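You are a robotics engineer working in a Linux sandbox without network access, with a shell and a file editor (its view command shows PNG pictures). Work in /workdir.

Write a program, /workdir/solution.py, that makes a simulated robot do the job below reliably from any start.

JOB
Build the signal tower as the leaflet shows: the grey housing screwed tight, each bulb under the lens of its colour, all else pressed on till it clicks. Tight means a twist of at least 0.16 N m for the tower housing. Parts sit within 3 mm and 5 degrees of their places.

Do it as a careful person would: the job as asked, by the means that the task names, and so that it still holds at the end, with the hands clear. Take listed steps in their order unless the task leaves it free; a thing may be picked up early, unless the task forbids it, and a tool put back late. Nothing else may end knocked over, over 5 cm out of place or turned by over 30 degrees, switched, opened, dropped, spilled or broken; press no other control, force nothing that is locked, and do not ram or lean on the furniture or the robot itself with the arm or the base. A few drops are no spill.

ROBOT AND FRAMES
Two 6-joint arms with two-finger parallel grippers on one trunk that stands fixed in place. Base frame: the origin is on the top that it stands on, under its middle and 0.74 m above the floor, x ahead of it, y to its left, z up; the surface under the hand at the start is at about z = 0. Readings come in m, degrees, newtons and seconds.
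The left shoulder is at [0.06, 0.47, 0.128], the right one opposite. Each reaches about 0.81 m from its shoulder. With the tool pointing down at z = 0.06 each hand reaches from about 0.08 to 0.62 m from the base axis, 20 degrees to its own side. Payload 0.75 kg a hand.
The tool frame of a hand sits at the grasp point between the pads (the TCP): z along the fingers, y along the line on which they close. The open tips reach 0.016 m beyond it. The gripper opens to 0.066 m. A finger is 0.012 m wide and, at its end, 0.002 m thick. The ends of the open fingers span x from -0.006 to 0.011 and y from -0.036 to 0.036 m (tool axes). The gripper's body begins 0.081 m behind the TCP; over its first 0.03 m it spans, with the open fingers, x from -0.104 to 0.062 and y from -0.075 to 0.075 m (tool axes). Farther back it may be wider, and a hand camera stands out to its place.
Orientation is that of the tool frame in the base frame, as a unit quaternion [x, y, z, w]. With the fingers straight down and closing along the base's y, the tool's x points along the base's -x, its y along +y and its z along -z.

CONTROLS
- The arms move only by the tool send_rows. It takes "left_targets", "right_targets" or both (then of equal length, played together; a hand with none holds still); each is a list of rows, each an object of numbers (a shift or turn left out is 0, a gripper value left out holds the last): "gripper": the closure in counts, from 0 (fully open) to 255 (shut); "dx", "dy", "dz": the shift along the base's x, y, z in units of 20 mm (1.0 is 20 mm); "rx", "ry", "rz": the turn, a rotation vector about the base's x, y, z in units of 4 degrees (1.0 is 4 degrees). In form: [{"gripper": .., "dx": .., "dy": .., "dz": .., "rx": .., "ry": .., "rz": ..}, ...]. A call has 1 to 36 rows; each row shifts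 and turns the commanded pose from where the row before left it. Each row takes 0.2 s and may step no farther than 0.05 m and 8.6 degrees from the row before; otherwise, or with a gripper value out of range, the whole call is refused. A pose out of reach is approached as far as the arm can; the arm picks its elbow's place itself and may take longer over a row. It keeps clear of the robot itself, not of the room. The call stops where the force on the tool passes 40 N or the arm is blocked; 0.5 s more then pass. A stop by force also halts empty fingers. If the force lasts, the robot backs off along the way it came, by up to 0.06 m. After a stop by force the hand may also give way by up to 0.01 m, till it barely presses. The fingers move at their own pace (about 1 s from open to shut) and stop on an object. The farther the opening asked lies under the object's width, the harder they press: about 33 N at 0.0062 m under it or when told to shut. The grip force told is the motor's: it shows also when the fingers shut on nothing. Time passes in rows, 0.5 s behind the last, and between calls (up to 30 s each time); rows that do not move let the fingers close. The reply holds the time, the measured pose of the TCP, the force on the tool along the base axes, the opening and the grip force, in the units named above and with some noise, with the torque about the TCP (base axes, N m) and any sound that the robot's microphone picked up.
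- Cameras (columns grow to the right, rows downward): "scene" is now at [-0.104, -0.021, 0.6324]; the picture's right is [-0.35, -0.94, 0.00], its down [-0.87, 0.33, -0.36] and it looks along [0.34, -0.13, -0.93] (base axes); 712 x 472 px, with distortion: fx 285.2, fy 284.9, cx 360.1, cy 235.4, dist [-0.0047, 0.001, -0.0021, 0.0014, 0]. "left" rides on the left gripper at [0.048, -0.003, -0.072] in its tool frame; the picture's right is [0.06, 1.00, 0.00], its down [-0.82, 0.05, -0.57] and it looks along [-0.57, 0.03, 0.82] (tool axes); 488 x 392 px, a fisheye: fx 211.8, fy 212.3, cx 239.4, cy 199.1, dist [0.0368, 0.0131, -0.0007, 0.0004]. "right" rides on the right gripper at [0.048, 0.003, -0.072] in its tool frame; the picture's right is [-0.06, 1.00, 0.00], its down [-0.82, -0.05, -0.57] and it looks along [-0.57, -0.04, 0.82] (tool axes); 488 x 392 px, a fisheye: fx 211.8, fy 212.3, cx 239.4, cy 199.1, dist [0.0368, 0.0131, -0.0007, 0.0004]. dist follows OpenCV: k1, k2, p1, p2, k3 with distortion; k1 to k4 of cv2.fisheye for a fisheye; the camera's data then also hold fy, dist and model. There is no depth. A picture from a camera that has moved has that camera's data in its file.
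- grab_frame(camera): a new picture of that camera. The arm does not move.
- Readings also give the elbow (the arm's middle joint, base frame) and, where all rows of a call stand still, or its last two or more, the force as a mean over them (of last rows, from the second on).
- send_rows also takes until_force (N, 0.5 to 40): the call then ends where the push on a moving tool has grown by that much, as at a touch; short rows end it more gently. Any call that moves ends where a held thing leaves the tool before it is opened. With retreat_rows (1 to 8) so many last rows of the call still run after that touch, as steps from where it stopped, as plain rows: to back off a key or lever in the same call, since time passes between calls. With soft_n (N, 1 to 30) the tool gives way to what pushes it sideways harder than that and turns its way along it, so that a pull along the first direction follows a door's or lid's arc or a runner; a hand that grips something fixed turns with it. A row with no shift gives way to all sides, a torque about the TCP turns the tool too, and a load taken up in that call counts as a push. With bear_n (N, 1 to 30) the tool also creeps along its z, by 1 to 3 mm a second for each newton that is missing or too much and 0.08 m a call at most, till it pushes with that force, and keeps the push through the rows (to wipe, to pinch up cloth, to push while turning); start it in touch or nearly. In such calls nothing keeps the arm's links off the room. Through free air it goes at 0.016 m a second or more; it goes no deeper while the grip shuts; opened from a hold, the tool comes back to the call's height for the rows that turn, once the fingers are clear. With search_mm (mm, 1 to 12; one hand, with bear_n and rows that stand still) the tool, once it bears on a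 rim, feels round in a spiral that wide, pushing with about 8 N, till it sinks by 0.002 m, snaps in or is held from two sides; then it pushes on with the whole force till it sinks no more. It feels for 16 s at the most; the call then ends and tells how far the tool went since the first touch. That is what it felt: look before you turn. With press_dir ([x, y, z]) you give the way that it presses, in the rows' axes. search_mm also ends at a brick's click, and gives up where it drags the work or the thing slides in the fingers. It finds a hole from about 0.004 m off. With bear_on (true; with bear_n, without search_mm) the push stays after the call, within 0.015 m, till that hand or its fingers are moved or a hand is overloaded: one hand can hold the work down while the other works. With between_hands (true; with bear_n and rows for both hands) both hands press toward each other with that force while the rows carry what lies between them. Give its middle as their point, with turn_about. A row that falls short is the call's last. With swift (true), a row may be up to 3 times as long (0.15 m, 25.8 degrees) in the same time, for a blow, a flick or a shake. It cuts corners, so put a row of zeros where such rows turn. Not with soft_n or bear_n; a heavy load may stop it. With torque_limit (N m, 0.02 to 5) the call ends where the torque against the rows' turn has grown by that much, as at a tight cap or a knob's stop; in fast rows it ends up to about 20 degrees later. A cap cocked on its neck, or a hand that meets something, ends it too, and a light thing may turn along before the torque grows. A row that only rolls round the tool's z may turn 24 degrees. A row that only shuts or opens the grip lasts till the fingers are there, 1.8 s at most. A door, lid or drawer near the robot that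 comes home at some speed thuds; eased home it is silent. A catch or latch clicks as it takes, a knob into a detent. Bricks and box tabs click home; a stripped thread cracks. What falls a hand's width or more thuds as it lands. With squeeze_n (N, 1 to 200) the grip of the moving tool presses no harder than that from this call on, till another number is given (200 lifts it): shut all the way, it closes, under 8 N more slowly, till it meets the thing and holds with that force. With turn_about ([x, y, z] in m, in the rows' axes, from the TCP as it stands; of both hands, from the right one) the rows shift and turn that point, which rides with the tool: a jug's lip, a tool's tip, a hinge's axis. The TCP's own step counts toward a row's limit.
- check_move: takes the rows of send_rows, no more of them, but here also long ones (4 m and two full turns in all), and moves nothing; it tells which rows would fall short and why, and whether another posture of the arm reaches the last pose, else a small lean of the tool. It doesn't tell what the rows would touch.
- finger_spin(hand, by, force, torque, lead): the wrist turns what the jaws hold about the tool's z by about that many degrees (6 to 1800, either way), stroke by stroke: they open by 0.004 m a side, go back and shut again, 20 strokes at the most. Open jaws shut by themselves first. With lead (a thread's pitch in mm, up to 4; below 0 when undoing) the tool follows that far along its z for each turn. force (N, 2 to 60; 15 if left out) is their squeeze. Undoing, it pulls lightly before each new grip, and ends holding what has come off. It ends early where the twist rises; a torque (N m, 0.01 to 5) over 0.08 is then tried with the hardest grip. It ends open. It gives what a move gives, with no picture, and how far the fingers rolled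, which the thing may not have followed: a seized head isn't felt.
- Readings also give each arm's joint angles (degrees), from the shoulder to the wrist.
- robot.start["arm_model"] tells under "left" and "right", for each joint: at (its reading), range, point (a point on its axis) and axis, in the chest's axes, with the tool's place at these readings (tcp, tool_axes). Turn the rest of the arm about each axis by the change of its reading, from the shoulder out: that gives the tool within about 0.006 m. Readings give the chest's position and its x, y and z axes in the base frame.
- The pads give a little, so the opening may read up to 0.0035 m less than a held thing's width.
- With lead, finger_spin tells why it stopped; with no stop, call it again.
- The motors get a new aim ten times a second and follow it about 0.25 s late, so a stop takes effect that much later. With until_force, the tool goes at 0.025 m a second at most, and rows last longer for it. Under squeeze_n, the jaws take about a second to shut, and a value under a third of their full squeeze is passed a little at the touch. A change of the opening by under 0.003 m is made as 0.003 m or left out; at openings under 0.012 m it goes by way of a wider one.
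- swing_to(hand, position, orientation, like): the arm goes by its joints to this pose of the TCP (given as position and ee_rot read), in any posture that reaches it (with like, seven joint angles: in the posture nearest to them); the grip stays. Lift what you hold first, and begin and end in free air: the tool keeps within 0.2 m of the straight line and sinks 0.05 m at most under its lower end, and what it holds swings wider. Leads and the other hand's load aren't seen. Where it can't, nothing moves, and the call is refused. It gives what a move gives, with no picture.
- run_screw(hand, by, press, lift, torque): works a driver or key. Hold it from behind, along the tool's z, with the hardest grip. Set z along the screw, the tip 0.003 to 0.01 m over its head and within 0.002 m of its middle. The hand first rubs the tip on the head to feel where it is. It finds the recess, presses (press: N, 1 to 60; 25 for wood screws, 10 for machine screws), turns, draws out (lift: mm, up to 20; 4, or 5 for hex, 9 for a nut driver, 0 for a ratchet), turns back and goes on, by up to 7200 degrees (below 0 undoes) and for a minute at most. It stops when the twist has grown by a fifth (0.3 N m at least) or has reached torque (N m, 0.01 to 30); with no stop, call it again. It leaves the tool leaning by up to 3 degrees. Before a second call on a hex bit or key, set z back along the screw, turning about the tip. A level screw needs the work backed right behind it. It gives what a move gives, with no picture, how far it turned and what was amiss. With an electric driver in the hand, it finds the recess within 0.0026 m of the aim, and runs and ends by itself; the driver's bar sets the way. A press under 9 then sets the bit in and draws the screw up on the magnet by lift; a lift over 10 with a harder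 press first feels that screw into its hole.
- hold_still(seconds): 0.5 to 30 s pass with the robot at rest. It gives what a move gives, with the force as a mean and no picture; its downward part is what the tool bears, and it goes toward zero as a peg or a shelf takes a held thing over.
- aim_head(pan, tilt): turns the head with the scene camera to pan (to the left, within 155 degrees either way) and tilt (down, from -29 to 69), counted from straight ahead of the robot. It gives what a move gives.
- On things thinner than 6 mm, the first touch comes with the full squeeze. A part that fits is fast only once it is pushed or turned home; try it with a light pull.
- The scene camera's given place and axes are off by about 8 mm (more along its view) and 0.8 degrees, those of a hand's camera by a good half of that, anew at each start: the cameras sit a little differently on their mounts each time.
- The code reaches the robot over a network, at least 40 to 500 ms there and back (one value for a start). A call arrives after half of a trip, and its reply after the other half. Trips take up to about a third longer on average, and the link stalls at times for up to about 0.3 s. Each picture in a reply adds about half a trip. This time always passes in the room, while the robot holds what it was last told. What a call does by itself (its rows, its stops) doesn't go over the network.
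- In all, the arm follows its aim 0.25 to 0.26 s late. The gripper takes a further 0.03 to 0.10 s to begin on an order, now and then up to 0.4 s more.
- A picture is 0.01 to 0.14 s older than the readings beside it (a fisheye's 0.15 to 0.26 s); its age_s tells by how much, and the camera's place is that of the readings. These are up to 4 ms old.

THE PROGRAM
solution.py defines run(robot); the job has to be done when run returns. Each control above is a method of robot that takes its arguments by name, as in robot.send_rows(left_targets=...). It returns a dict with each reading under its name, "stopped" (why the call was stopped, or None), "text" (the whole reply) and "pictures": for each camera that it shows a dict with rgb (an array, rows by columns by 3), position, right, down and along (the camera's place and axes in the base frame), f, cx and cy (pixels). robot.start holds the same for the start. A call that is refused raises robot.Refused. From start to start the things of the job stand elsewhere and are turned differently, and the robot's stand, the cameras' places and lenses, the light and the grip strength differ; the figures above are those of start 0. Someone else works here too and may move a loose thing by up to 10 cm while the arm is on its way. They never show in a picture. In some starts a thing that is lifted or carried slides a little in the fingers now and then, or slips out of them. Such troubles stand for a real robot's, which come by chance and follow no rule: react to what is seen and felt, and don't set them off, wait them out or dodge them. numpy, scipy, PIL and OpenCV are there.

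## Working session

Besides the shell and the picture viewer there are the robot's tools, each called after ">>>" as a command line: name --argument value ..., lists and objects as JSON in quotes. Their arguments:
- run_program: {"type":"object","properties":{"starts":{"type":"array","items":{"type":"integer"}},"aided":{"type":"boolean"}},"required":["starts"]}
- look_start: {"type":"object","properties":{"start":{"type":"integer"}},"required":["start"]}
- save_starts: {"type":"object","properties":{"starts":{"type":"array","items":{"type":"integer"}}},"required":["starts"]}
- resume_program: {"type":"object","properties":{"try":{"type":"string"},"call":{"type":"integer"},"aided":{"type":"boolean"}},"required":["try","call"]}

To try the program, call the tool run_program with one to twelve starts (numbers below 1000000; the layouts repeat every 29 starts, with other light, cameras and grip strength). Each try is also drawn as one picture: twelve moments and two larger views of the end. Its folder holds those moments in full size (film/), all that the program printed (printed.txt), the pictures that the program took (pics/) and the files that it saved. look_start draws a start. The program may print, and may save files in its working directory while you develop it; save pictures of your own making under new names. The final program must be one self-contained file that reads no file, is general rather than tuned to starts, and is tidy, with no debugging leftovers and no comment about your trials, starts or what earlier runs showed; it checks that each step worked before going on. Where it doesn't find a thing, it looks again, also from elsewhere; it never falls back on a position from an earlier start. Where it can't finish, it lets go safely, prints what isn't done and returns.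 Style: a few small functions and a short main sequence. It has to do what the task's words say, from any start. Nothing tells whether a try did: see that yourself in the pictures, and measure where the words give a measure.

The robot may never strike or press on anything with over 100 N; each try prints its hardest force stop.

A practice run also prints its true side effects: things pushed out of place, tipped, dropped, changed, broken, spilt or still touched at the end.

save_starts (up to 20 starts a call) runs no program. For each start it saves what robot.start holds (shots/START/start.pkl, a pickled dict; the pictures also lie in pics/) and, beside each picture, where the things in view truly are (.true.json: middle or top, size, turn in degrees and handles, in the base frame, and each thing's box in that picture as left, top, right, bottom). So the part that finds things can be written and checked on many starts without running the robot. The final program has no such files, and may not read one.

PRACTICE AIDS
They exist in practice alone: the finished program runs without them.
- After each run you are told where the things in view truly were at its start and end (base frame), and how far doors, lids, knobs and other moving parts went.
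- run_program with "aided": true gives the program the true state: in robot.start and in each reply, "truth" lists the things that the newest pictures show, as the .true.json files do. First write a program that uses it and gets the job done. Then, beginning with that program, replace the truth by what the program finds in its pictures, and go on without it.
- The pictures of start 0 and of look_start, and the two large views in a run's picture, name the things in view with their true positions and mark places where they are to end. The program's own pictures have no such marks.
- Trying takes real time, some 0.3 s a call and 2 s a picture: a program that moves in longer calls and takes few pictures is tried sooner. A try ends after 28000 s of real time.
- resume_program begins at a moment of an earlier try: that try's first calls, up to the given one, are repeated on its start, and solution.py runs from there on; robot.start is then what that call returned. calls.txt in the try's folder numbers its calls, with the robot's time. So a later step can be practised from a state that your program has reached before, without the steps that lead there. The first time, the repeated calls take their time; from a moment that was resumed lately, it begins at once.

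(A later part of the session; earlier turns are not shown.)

View /workdir/v/a.png

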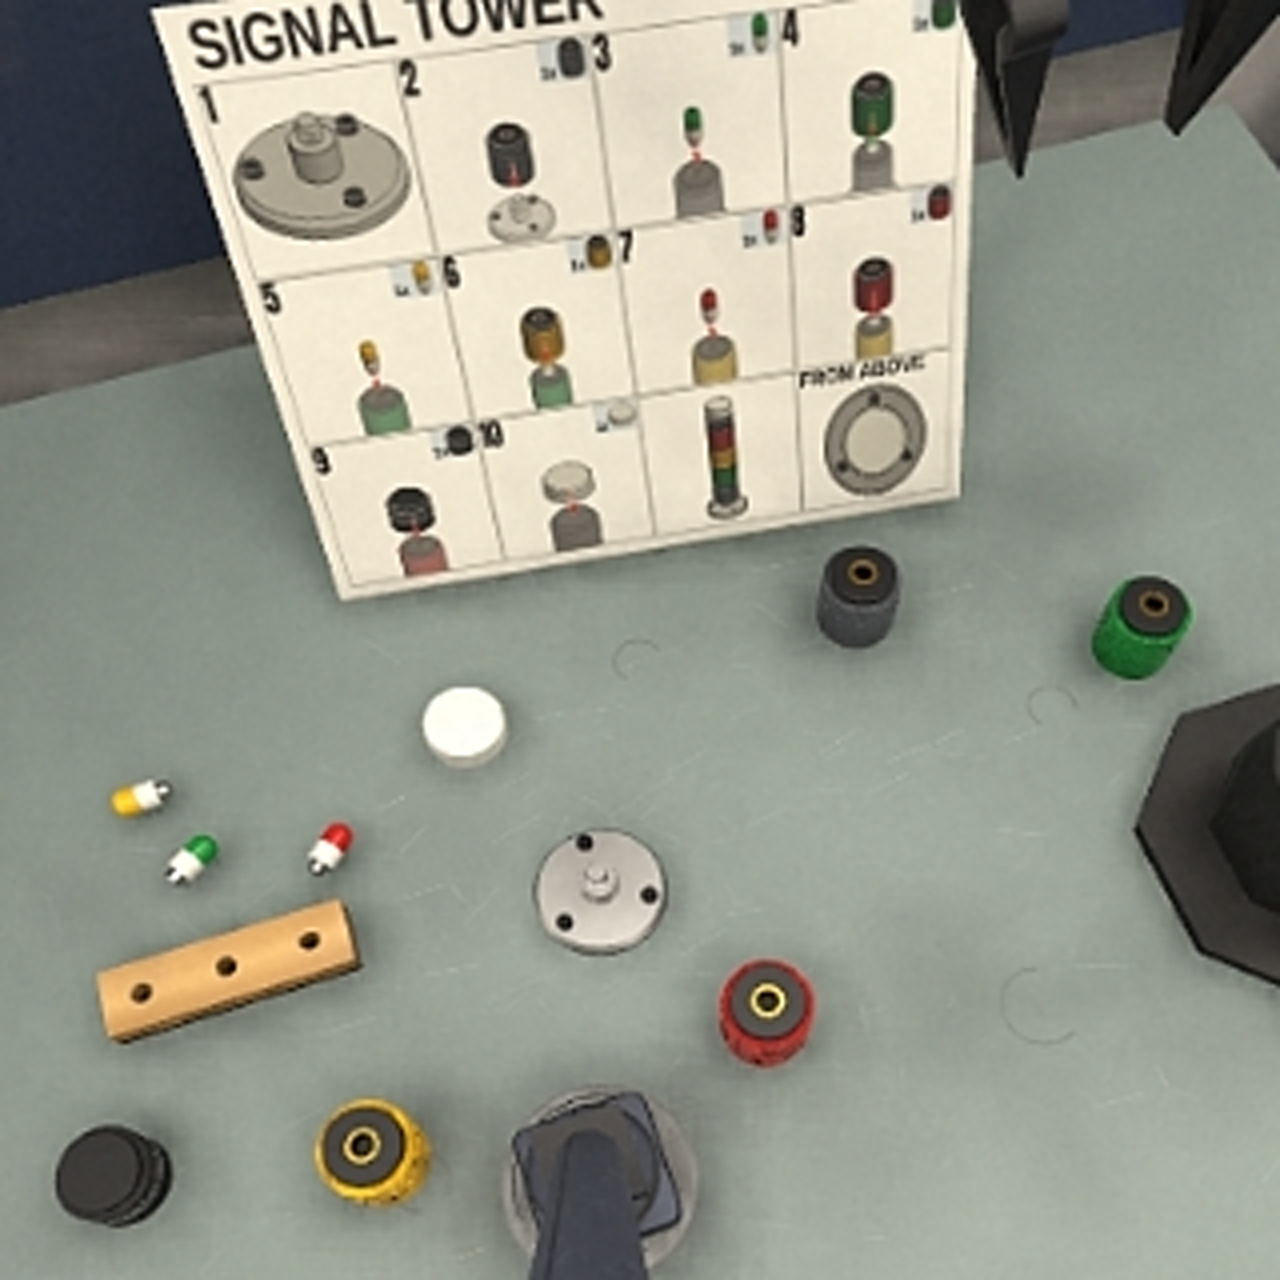

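View /workdir/v/sheet0.png

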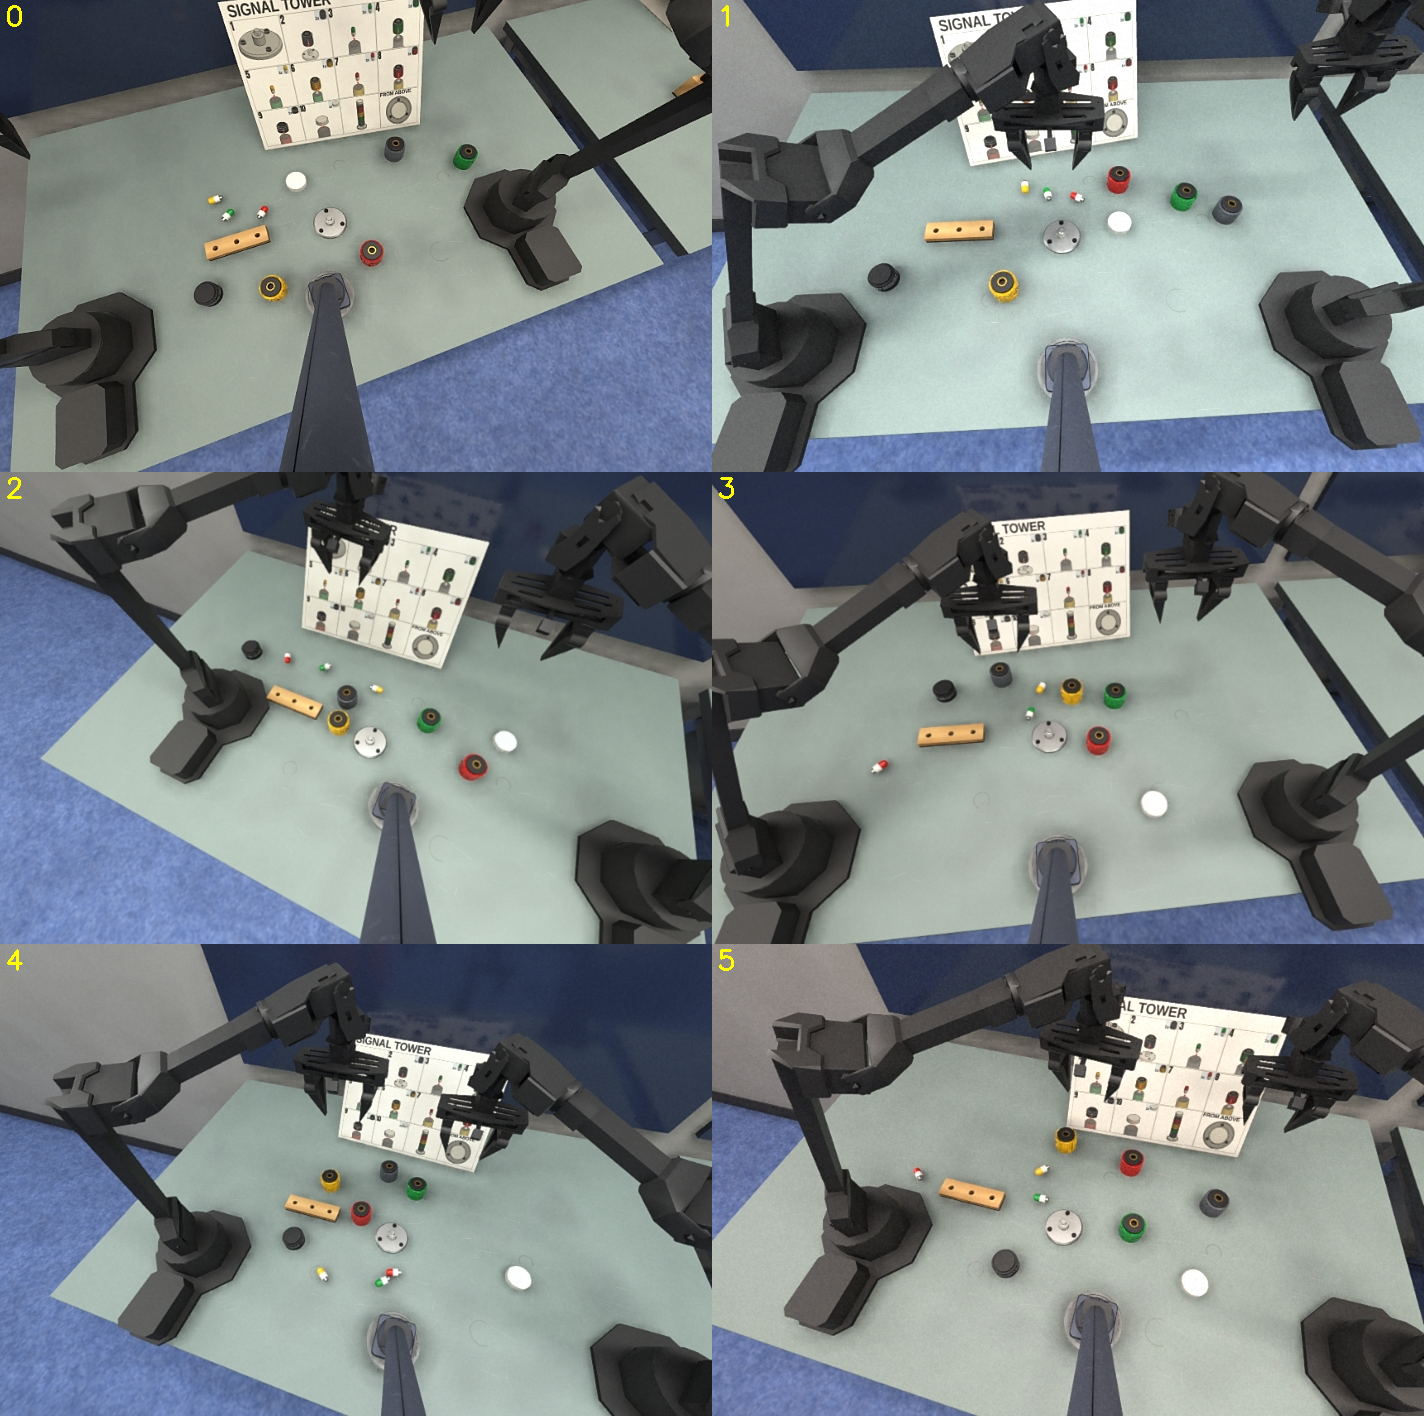

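View /workdir/v/sheet1.png

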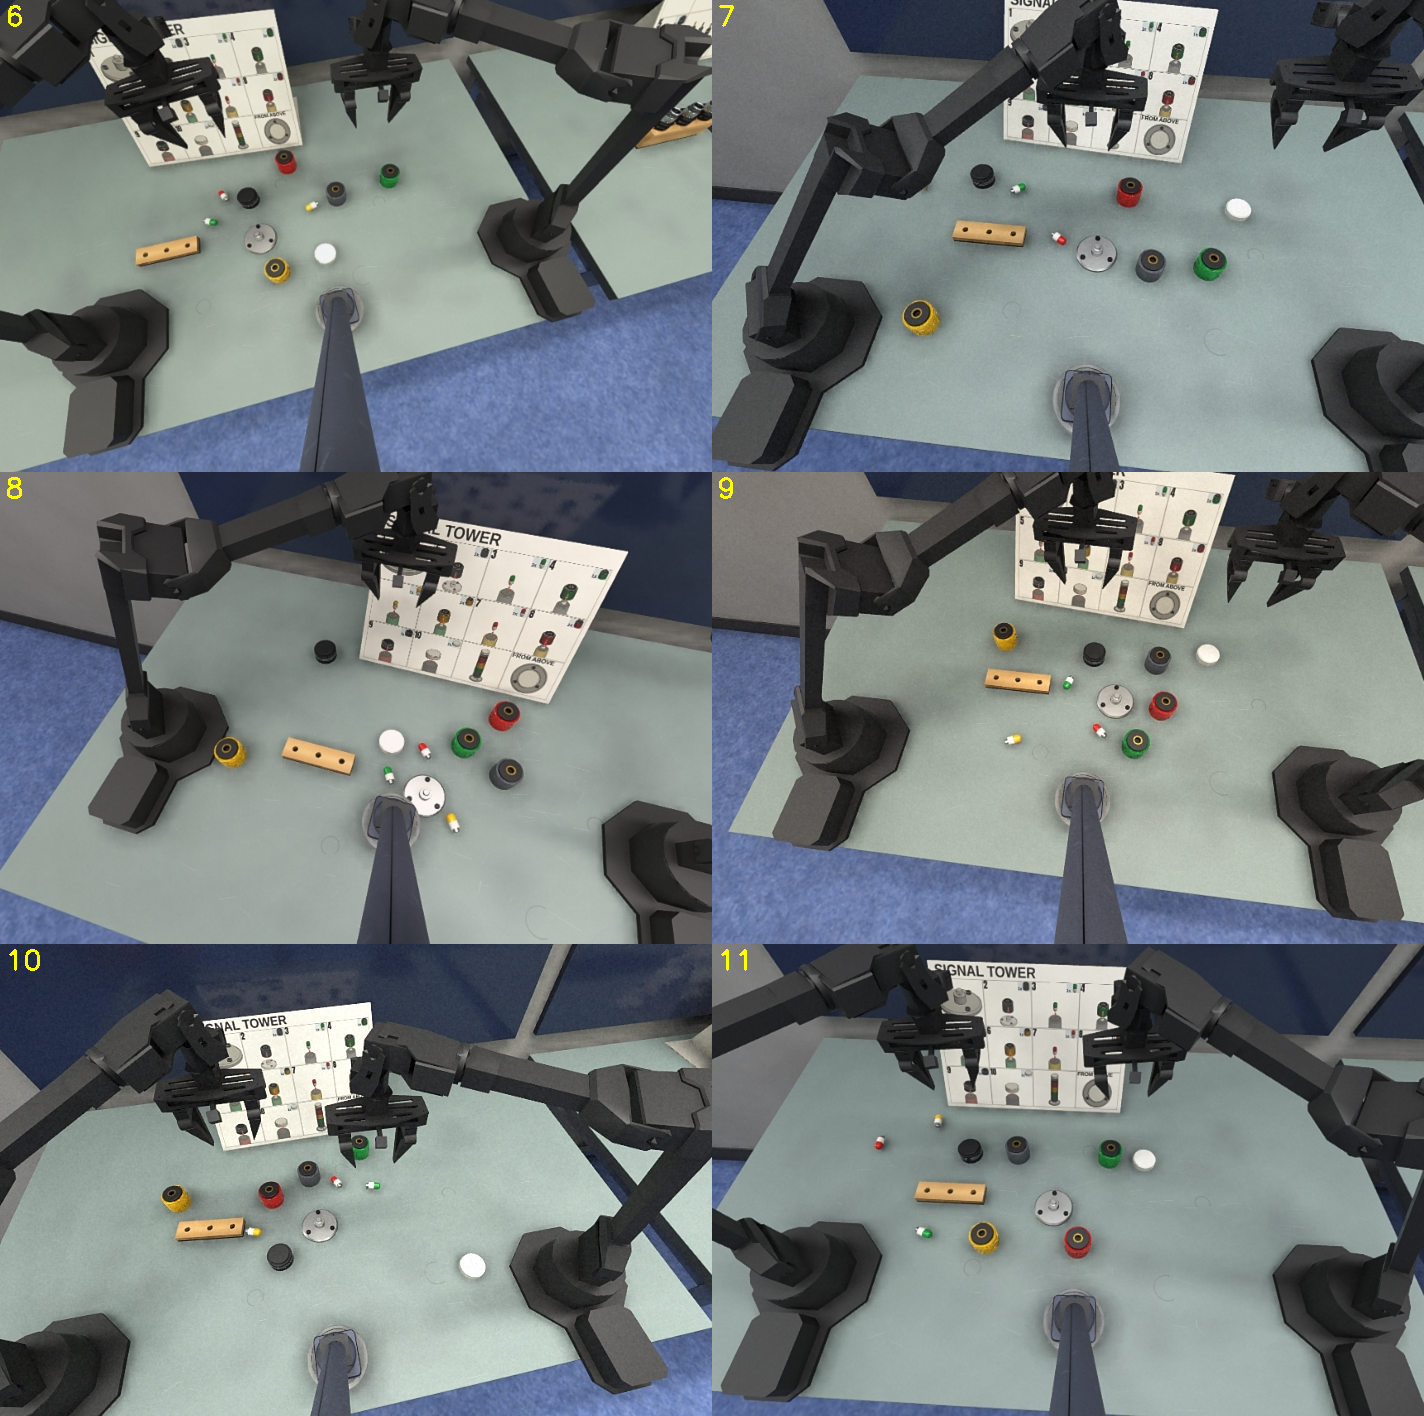

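View /workdir/v/sheet3.png

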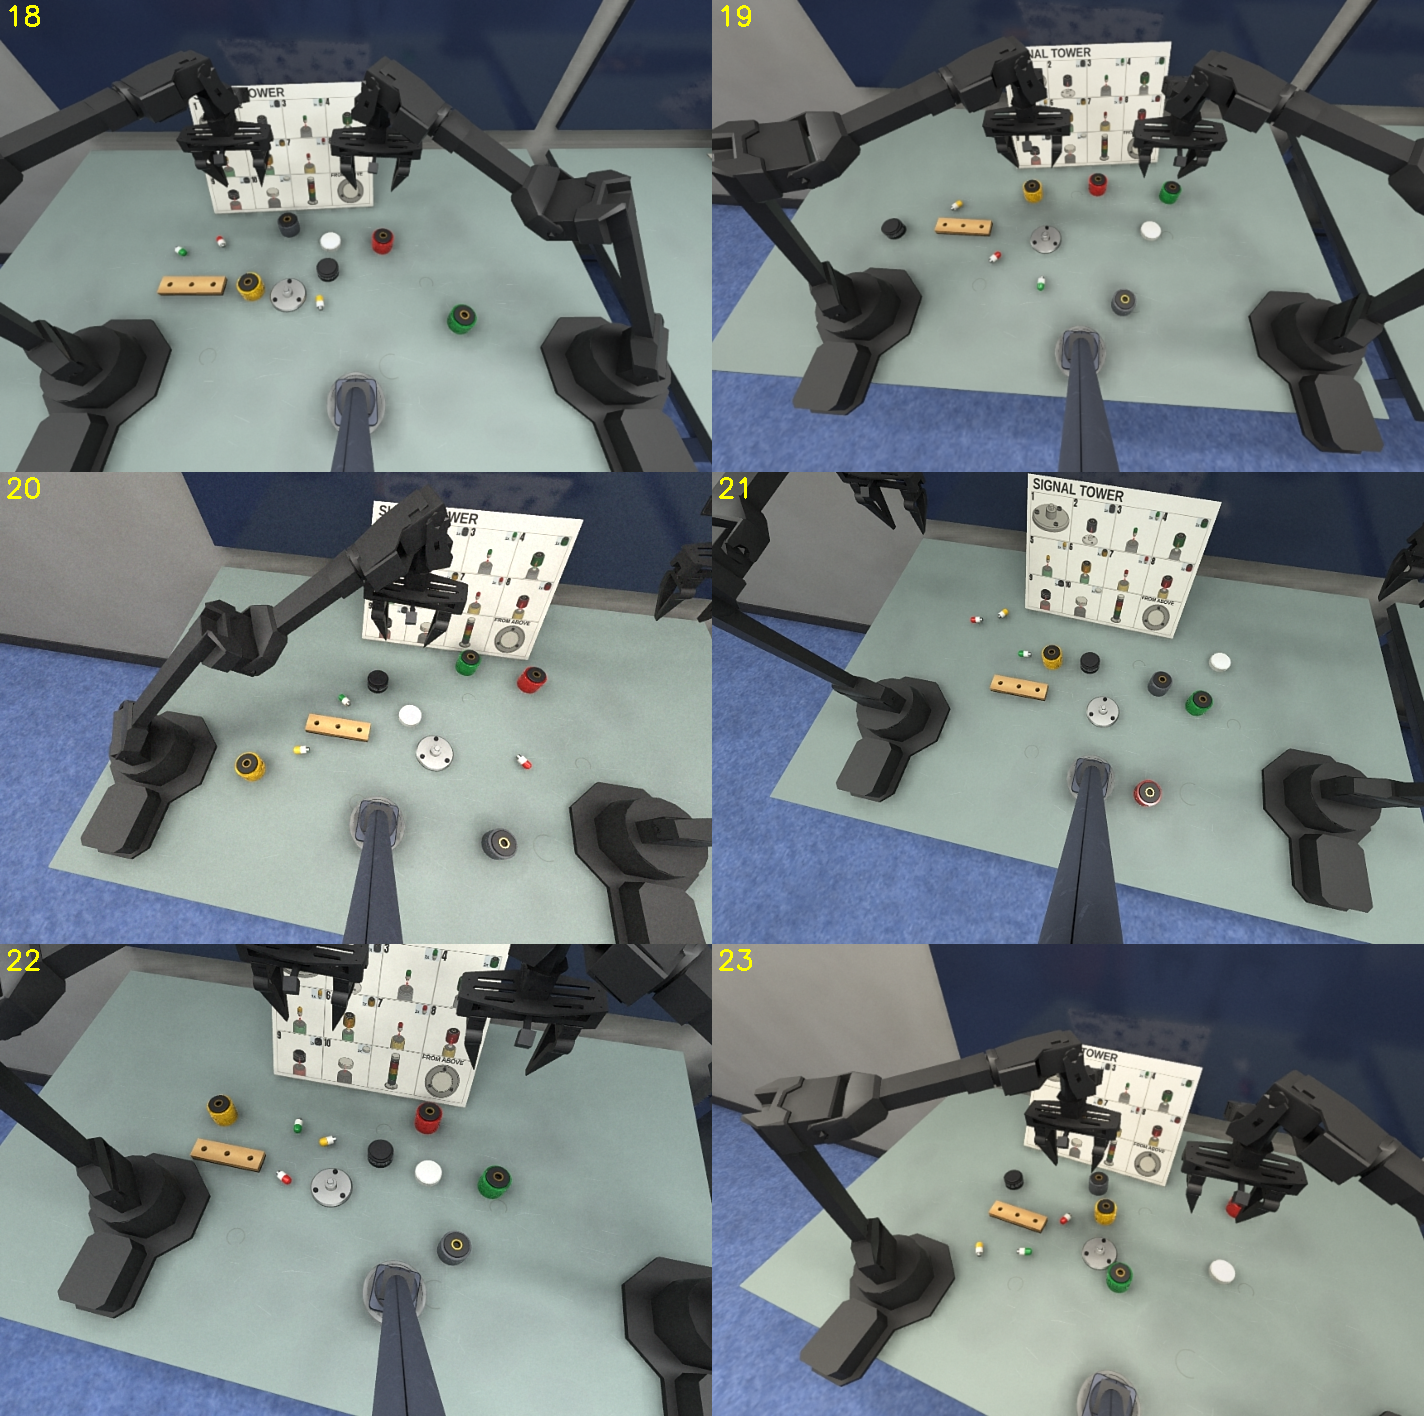

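```bash
cd /workdir; python3 -c "
import json,glob
import numpy as np
for s in range(32):
    T={}
    for c in ['scene','left','right']:
        for t in json.load(open(f'shots/{s}/pics/000_{c}.true.json'))['things']:
            T[t['name']]=t
    short={'tower housing':'H','green bulb':'gb','green lens':'GL','yellow bulb':'yb','yellow lens':'YL','red bulb':'rb','red lens':'RL','tower buzzer':'BZ','tower cover':'CV','signal tower leaflet':'LF','bulb block':'BK'}
    print(s,' '.join(f\"{short[n]}({T[n]['centre'][0]*100:.0f},{T[n]['centre'][1]*100:.0f}{'|%d'%T[n]['yaw'] if short[n] in ('LF','BK') else ''}{'' if T[n]['tilt']==(90 if 'bulb' in n and n!='bulb block' else 0) else ' T%d'%T[n]['tilt']})\" if n in T else short[n]+'?' for n in short), [n for n in T if n not in short])
"
```

```text
0 H(30,-27) gb(27,17) GL(22,-43) yb(32,19) YL(6,11) rb(25,10) RL(6,-11) BZ(9,24) CV(30,-0) LF(49,-17|-98) BK(19,16|-90) []
1 H(31,-36) gb(38,3) GL(35,-27) yb(40,8) YL(16,11) rb(37,-4) RL(40,-13) BZ(19,35) CV(30,-12) LF(60,2|-80) BK(29,22|-90) []
2 H(20,20) gb(27,29) GL(22,-1) yb(26,14) YL(13,18) rb(25,40) RL(15,-13) BZ(24,51) CV(25,-19) LF(48,22|-87) BK(14,32|-90) []
3 H(44,11) gb(33,4) GL(36,-16) yb(41,1) YL(38,-6) rb(23,36) RL(24,-10) BZ(41,24) CV(10,-20) LF(64,-2|-85) BK(29,22|-90) []
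4 H(40,10) gb(11,5) GL(37,2) yb(9,18) YL(33,25) rb(14,3) RL(25,14) BZ(15,27) CV(20,-24) LF(59,7|-94) BK(24,26|-90) []
5 H(30,-20) gb(22,17) GL(20,-4) yb(29,19) YL(38,15) rb(21,46) RL(36,-1) BZ(6,19) CV(12,-17) LF(54,-4|-87) BK(19,32|-90) []
6 H(29,-6) gb(29,26) GL(30,-20) yb(27,1) YL(12,12) rb(36,23) RL(42,5) BZ(34,16) CV(14,0) LF(59,20|-94) BK(24,36|-90) []
7 H(24,-10) gb(41,18) GL(26,-21) yb(40,39) YL(10,29) rb(29,8) RL(41,-6) BZ(43,26) CV(40,-29) LF(64,2|-95) BK(29,22|-90) []
8 H(14,-19) gb(9,2) GL(19,-11) yb(3,-11) YL(5,33) rb(16,-4) RL(27,-18) BZ(33,23) CV(16,3) LF(43,-6|-91) BK(9,16|-90) []
9 H(32,-14) gb(25,6) GL(12,-9) yb(11,15) YL(34,21) rb(15,-2) RL(21,-15) BZ(33,1) CV(36,-25) LF(55,-0|-95) BK(24,16|-90) []
10 H(40,1) gb(35,-14) GL(46,-13) yb(28,14) YL(39,31) rb(38,-5) RL(36,10) BZ(21,9) CV(12,-29) LF(63,1|-89) BK(30,24|-97) []
11 H(35,14) gb(15,30) GL(35,-6) yb(43,34) YL(14,18) rb(36,46) RL(14,-0) BZ(34,24) CV(34,-14) LF(58,12|-90) BK(24,26|-90) []
12 H(22,-8) gb(18,13) GL(36,-8) yb(14,34) YL(34,29) rb(27,26) RL(26,15) BZ(3,34) CV(30,-28) LF(53,18|-94) BK(19,26|-90) []
13 H(13,3) gb(24,0) GL(25,-27) yb(14,26) YL(41,31) rb(36,42) RL(42,1) BZ(32,12) CV(48,-12) LF(58,15|-87) BK(24,36|-90) []
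14 H(36,20) gb(16,16) GL(31,-14) yb(27,26) YL(30,9) rb(36,28) RL(24,-0) BZ(14,28) CV(20,-29) LF(52,1|-87) BK(24,28|-101) []
15 H(25,18) gb(7,10) GL(6,-23) yb(-1,18) YL(32,-2) rb(2,8) RL(21,10) BZ(24,31) CV(12,-7) LF(49,7|-87) BK(14,26|-90) []
16 H(36,2) gb(36,22) GL(37,-7) yb(30,20) YL(14,-15) rb(38,15) RL(32,-26) BZ(24,36) CV(26,9) LF(54,1|-91) BK(19,22|-90) []
17 H(12,-21) gb(38,-7) GL(32,-16) yb(21,46) YL(30,-2) rb(33,18) RL(38,27) BZ(34,7) CV(33,-25) LF(58,2|-95) BK(24,26|-90) []
18 H(40,17) gb(33,42) GL(16,-22) yb(20,8) YL(23,23) rb(36,33) RL(35,-6) BZ(28,6) CV(36,6) LF(56,17|-87) BK(24,36|-90) []
19 H(11,-9) gb(15,10) GL(43,-22) yb(36,35) YL(41,15) rb(21,22) RL(44,-3) BZ(27,49) CV(31,-17) LF(62,2|-83) BK(29,32|-90) []
20 H(1,-22) gb(26,12) GL(41,-16) yb(13,18) YL(7,27) rb(18,-28) RL(38,-31) BZ(32,5) CV(25,-4) LF(55,-10|-90) BK(19,12|-90) []
21 H(26,-12) gb(29,23) GL(23,-22) yb(41,33) YL(29,15) rb(37,39) RL(-0,-12) BZ(29,6) CV(36,-27) LF? BK(19,22|-90) []
22 H(10,-8) gb(29,25) GL(24,-14) yb(26,18) YL(28,41) rb(17,24) RL(35,-0) BZ(26,7) CV(24,-2) LF(50,13|-90) BK(19,36|-90) []
23 H(45,16) gb(21,26) GL(22,4) yb(18,36) YL(37,12) rb(33,20) RL(50,-18) BZ(39,38) CV(32,-16) LF(62,21|-91) BK(29,32|-90) []
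24 H(38,-13) gb(20,36) GL(21,-21) yb(46,10) YL(28,19) rb(41,19) RL(38,11) BZ(44,31) CV(41,2) LF(63,6|-90) BK(29,32|-90) []
25 H(31,-7) gb(26,30) GL(28,1) yb(32,31) YL(30,50) rb(22,20) RL(30,12) BZ(33,38) CV(12,-19) LF(51,2|-87) BK(19,32|-90) []
26 H(17,-33) gb(7,16) GL(2,-11) yb(28,14) YL(27,7) rb(7,28) RL(17,-11) BZ(16,1) CV(16,-25) LF(48,11|-92) BK(14,32|-90) []
27 H(12,-14) gb(19,43) GL(28,-12) yb(9,14) YL(24,23) rb(28,-5) RL(24,9) BZ(24,33) CV(31,-21) LF(49,-2|-86) BK(14,26|-90) []
28 H(34,-8) gb(45,19) GL(18,-24) yb(24,18) YL(20,40) rb(44,7) RL(11,8) BZ(47,33) CV(35,-21) LF(61,6|-85) BK(29,32|-90) []
29 H(30,-27) gb(27,17) GL(22,-43) yb(32,19) YL(6,11) rb(25,10) RL(6,-11) BZ(9,24) CV(30,-0) LF(49,-17|-98) BK? []
30 H(31,-36) gb(38,3) GL(35,-27) yb(40,8) YL(16,11) rb(37,-4) RL(40,-13) BZ(19,35) CV(30,-12) LF(60,2|-80) BK(29,22|-90) []
31 H(20,20) gb(27,29) GL(22,-1) yb(26,14) YL(13,18) rb(25,40) RL(15,-13) BZ(23,51) CV(25,-19) LF(48,22|-87) BK(14,32|-90) []
```

>>> look_start --start 21

```text
time_s: 0.0
left_position: [0.396, 0.4692, 0.259]
left_ee_rot: [0.0, 1.0, 0.001, -0.005]
left_wrist_force: [-0.3, 0.4, 0.6]
left_torque: [0.0, 0.0, 0.04]
left_gripper_width: 0.066
left_gripper_force: 0.1
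left_joint angles: [0.2, -3.8, 0.0, 88.6, -0.1, 95.8, 0.1]
left_elbow: [0.0991, 0.4701, 0.431]
right_position: [0.3762, -0.4701, 0.2637]
right_ee_rot: [-0.001, 1.0, -0.001, -0.005]
right_wrist_force: [0.6, 0.8, -0.9]
right_torque: [-0.01, 0.02, 0.02]
right_gripper_width: 0.066
right_gripper_force: 0.1
right_joint angles: [0.0, -7.5, 0.0, 91.7, -0.1, 96.5, -0.1]
right_elbow: [0.0802, -0.4699, 0.4332]
chest position: [0.0, -0.0, 0.1282]
chest axes: [[1.0, 0.0004, 0.0], [-0.0004, 1.0, 0.0], [0.0, 0.0, 1.0]]
head pan, tilt: [11.0, 67.5]
pictures: runs/003_start21/pics/000_scene.png, runs/003_start21/pics/000_right.png, runs/003_start21/pics/000_left.png
```

View /workdir/runs/003_start21/pics/000_scene.png

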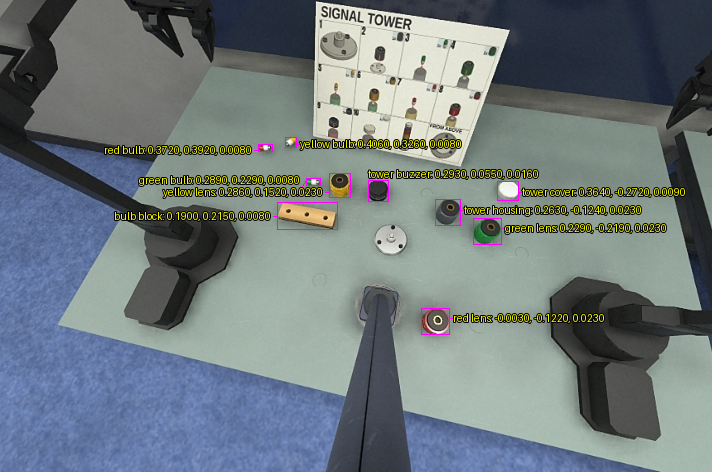

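```bash
cd /workdir; ls -R runs | head -30; python3 -c "
import pickle,cv2,numpy as np
d=pickle.load(open(f'shots/8/start.pkl','rb'))
im=d['pictures']['scene']['rgb'][:,:,::-1]
cv2.imwrite('v/a.png',cv2.resize(im[50:400,330:640],None,fx=4,fy=4,interpolation=cv2.INTER_CUBIC))
"; cat shots/8/pics/000_right.true.json
```

```text
runs:
003_start21

runs/003_start21:
pics

runs/003_start21/pics:
000_left.json
000_left.png
000_right.json
000_right.png
000_scene.json
000_scene.png
{"time_s": 0.0, "things": [{"name": "tower housing", "centre": [0.145, -0.189, 0.023], "size": [0.05, 0.05, 0.045], "yaw": 109.0, "tilt": 0, "foot_top_z": [0.0, 0.045]}, {"name": "green bulb", "centre": [0.089, 0.022, 0.008], "size": [0.016, 0.016, 0.034], "yaw": -150.0, "tilt": 90, "foot_top_z": [0.0, 0.016]}, {"name": "green lens", "centre": [0.188, -0.108, 0.023], "size": [0.05, 0.05, 0.045], "yaw": 11.0, "tilt": 0, "foot_top_z": [0.0, 0.045]}, {"name": "yellow bulb", "centre": [0.034, -0.109, 0.008], "size": [0.016, 0.016, 0.034], "yaw": -146.0, "tilt": 90, "foot_top_z": [0.0, 0.016]}, {"name": "yellow lens", "centre": [0.047, 0.331, 0.023], "size": [0.05, 0.05, 0.045], "yaw": 167.0, "tilt": 0, "foot_top_z": [0.0, 0.045]}, {"name": "red bulb", "centre": [0.156, -0.035, 0.008], "size": [0.016, 0.016, 0.034], "yaw": -138.0, "tilt": 90, "foot_top_z": [0.0, 0.016]}, {"name": "red lens", "centre": [0.267, -0.175, 0.023], "size": [0.05, 0.05, 0.045], "yaw": 173.0, "tilt": 0, "foot_top_z": [0.0, 0.045], "box": [400, -2, 476, 78]}, {"name": "tower buzzer", "centre": [0.332, 0.23, 0.016], "size": [0.05, 0.05, 0.031], "yaw": -92.0, "tilt": 0, "foot_top_z": [0.0, 0.031]}, {"name": "tower cover", "centre": [0.158, 0.033, 0.009], "size": [0.05, 0.05, 0.017], "yaw": -35.0, "tilt": 0, "foot_top_z": [0.0, 0.017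]}, {"name": "signal tower leaflet", "centre": [0.431, -0.061, 0.133], "size": [0.42, 0.193, 0.265], "yaw": -91.0, "tilt": 0, "foot_top_z": [0.0, 0.265], "box": [347, 61, 496, 189]}, {"name": "bulb block", "centre": [0.09, 0.165, 0.008], "size": [0.14, 0.04, 0.016], "yaw": -90.0, "tilt": 0, "foot_top_z": [0.0, 0.016]}]}
```

View /workdir/v/a.png

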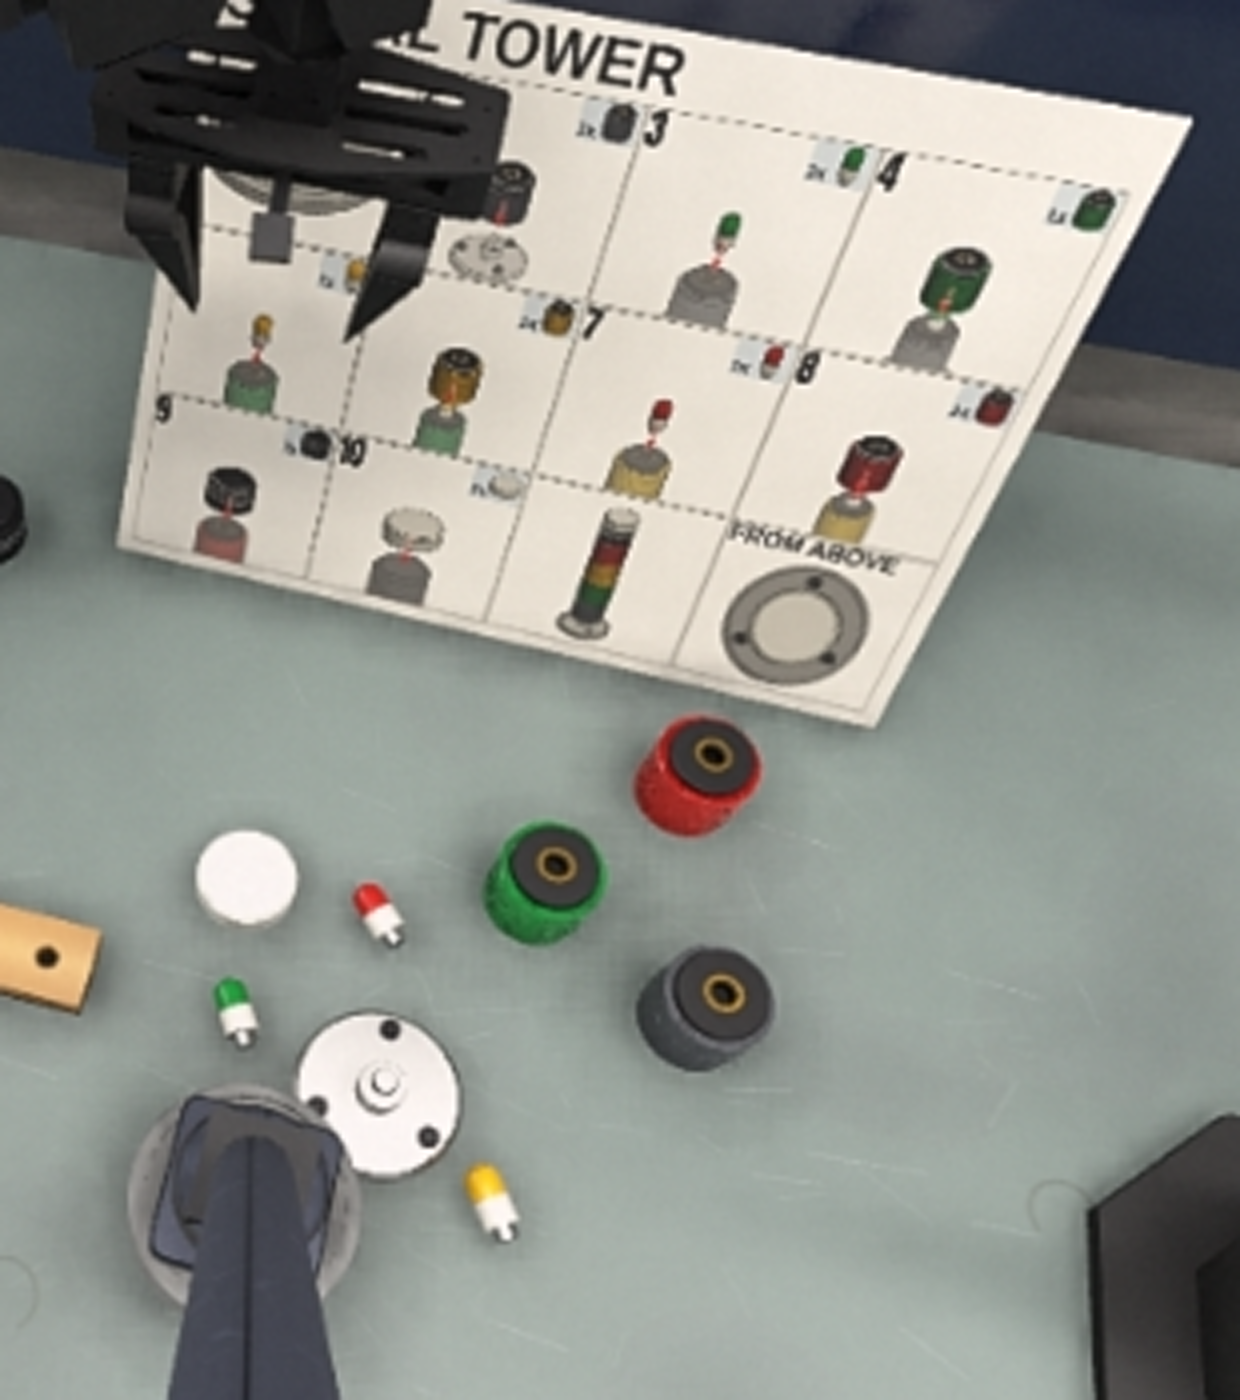

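```bash
cd /workdir; cat > solution.py <<'EOF'
import numpy as np, time, os, sys
from scipy.spatial.transform import Rotation as Rot

def rows_to(p0,R0,p1,R1,n=None,step=0.03,ang=6):
    d=np.array(p1)-p0; rv=(R1*R0.inv()).as_rotvec(degrees=True)
    n=n or max(1,int(np.ceil(max(np.linalg.norm(d)/step,np.linalg.norm(rv)/ang))))
    return [dict(dx=d[0]/n/0.02,dy=d[1]/n/0.02,dz=d[2]/n/0.02,rx=rv[0]/n/4,ry=rv[1]/n/4,rz=rv[2]/n/4) for _ in range(n)]

def run(robot):
    print(os.getcwd(), os.listdir('.'), sys.version)
    print([a for a in dir(robot) if not a.startswith('_')])
    s=robot.start
    print(s.keys()); print(s['truth'])
    p=np.array(s['right_position']); R=Rot.from_quat(s['right_ee_rot'])
    down=Rot.from_quat([0,1,0,0])
    def show(r):
        print('---',list(r.keys()), list(r.get('pictures',{}).keys())); print(r['text'])
    t=time.time()
    r=robot.send_rows(right_targets=rows_to(p,R,[0.31,-0.36,0.12],down)); show(r); print(time.time()-t)
    r=robot.send_rows(right_targets=[{}]); show(r)
    r=robot.send_rows(right_targets=[dict(dx=0)]); show(r)
    r=robot.hold_still(seconds=1); show(r)
    r=robot.grab_frame(camera='right'); show(r); print(r['truth'])
    r=robot.check_move(right_targets=[dict(dy=15,dx=-12)]); show(r)
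    r=robot.aim_head(pan=0,tilt=69); show(r)
    r=robot.grab_frame(camera='scene'); show(r)
    Rl=Rot.from_euler('z',90,degrees=True)*Rot.from_euler('y',-40,degrees=True)*down
    r=robot.swing_to(hand='right',position=[0.05,-0.2,0.15],orientation=list(Rl.as_quat())); show(r)
    r=robot.grab_frame(camera='right'); show(r)
EOF
```

```text
(no output)
```

>>> run_program --starts '[1]' --aided true

```text
start 1: the program ran to its end; ended at 11 s after 10 calls; force stops 0; side effects: none; picture: runs/004_start1/film.png
truly, at the start (base frame, m): tower housing middle [0.307, -0.358, 0.023], turned 57.0 degrees; green bulb middle [0.379, 0.028, 0.008], turned -168.0 degrees; green lens middle [0.347, -0.272, 0.023], turned -76.0 degrees; yellow bulb middle [0.403, 0.08, 0.008], turned 3.0 degrees; yellow lens middle [0.156, 0.113, 0.023], turned 47.0 degrees; red bulb middle [0.367, -0.038, 0.008], turned -122.0 degrees; red lens middle [0.402, -0.134, 0.023], turned 13.0 degrees; tower buzzer middle [0.189, 0.35, 0.016], turned 162.0 degrees; tower cover middle [0.295, -0.125, 0.009], turned -71.0 degrees; bulb block middle [0.29, 0.215, 0.008], turned -90.0 degrees; signal tower leaflet middle [0.605, 0.022, 0.133], turned -80.0 degrees
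truly, at the end (base frame, m): tower housing middle [0.307, -0.358, 0.023], turned 57.0 degrees; green bulb middle [0.379, 0.028, 0.008], turned -168.0 degrees; green lens middle [0.347, -0.272, 0.023], turned -76.0 degrees; yellow bulb middle [0.403, 0.08, 0.008], turned 3.0 degrees; yellow lens middle [0.156, 0.113, 0.023], turned 47.0 degrees; red bulb middle [0.367, -0.038, 0.008], turned -122.0 degrees; red lens middle [0.402, -0.134, 0.023], turned 13.0 degrees; tower buzzer middle [0.189, 0.35, 0.016], turned 162.0 degrees; tower cover middle [0.295, -0.125, 0.009], turned -71.0 degrees; bulb block middle [0.29, 0.215, 0.008], turned -90.0 degrees; signal tower leaflet middle [0.605, 0.022, 0.133], turned -80.0 degrees
ruth', 'pictures'] []
every row is in reach
--- ['stopped', 'text', 'time_s', 'left_position', 'left_ee_rot', 'left_wrist_force', 'left_torque', 'left_gripper_width', 'left_gripper_force', 'left_joint angles', 'left_elbow', 'right_position', 'right_ee_rot', 'right_wrist_force', 'right_torque', 'right_gripper_width', 'right_gripper_force', 'right_joint angles', 'right_elbow', 'chest position', 'chest axes', 'head pan, tilt', 'truth', 'pictures'] []
time_s: 7.4
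left_position: [0.2898, 0.0126, 0.2181]
left_ee_rot: [0.001, 1.0, 0.006, -0.004]
left_wrist_force: [0.6, -2.9, 1.3]
left_torque: [0.12, 0.0, -0.01]
left_gripper_width: 0.066
left_gripper_force: 0.1
left_joint angles: [63.3, 36.7, 0.0, 36.8, 0.2, 107.3, 63.1]
left_elbow: [0.1621, 0.2669, 0.3329]
right_position: [0.3087, -0.3612, 0.1241]
right_ee_rot: [-0.001, 1.0, 0.0, 0.003]
right_wrist_force: [-0.8, -0.3, 3.0]
right_torque: [-0.02, 0.21, -0.03]
right_gripper_width: 0.066
right_gripper_force: 0.1
right_joint angles: [23.8, -12.9, 0.0, 124.4, -0.2, 68.1, 23.6]
right_elbow: [0.0521, -0.4738, 0.4341]
chest position: [0.0, -0.0001, 0.1281]
chest axes: [[1.0, 0.0, 0.0], [0.0, 1.0, 0.0], [0.0, 0.0, 1.0]]
head pan, tilt: [-0.1, 68.7]
--- ['stopped', 'text', 'taken', 'truth', 'pictures'] ['scene']
taken
--- ['stopped', 'text', 'time_s', 'left_position', 'left_ee_rot', 'left_wrist_force', 'left_torque', 'left_gripper_width', 'left_gripper_force', 'left_joint angles', 'left_elbow', 'right_position', 'right_ee_rot', 'right_wrist_force', 'right_torque', 'right_gripper_width', 'right_gripper_force', 'right_joint angles', 'right_elbow', 'chest position', 'chest axes', 'head pan, tilt', 'truth', 'pictures'] []
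time_s: 10.1
left_position: [0.2899, 0.0126, 0.2181]
left_ee_rot: [0.001, 1.0, 0.006, -0.004]
left_wrist_force: [-0.3, -1.1, 1.0]
left_torque: [0.06, -0.02, 0.03]
left_gripper_width: 0.066
left_gripper_force: 0.0
left_joint angles: [63.3, 36.7, 0.0, 36.8, 0.2, 107.3, 63.1]
left_elbow: [0.1621, 0.2669, 0.3329]
right_position: [0.0507, -0.2004, 0.1441]
right_ee_rot: [-0.665, 0.671, 0.233, 0.233]
right_wrist_force: [1.0, 7.3, 2.3]
right_torque: [-0.3, 0.02, -0.06]
right_gripper_width: 0.066
right_gripper_force: 0.1
right_joint angles: [93.8, -37.8, 0.0, 147.5, -4.7, 32.0, 7.4]
right_elbow: [0.0691, -0.6059, 0.402]
chest position: [0.0, -0.0001, 0.1281]
chest axes: [[1.0, 0.0, 0.0], [0.0, 1.0, 0.0], [0.0, 0.0, 1.0]]
head pan, tilt: [-0.1, 68.7]
--- ['stopped', 'text', 'taken', 'truth', 'pictures'] ['right']
taken
```

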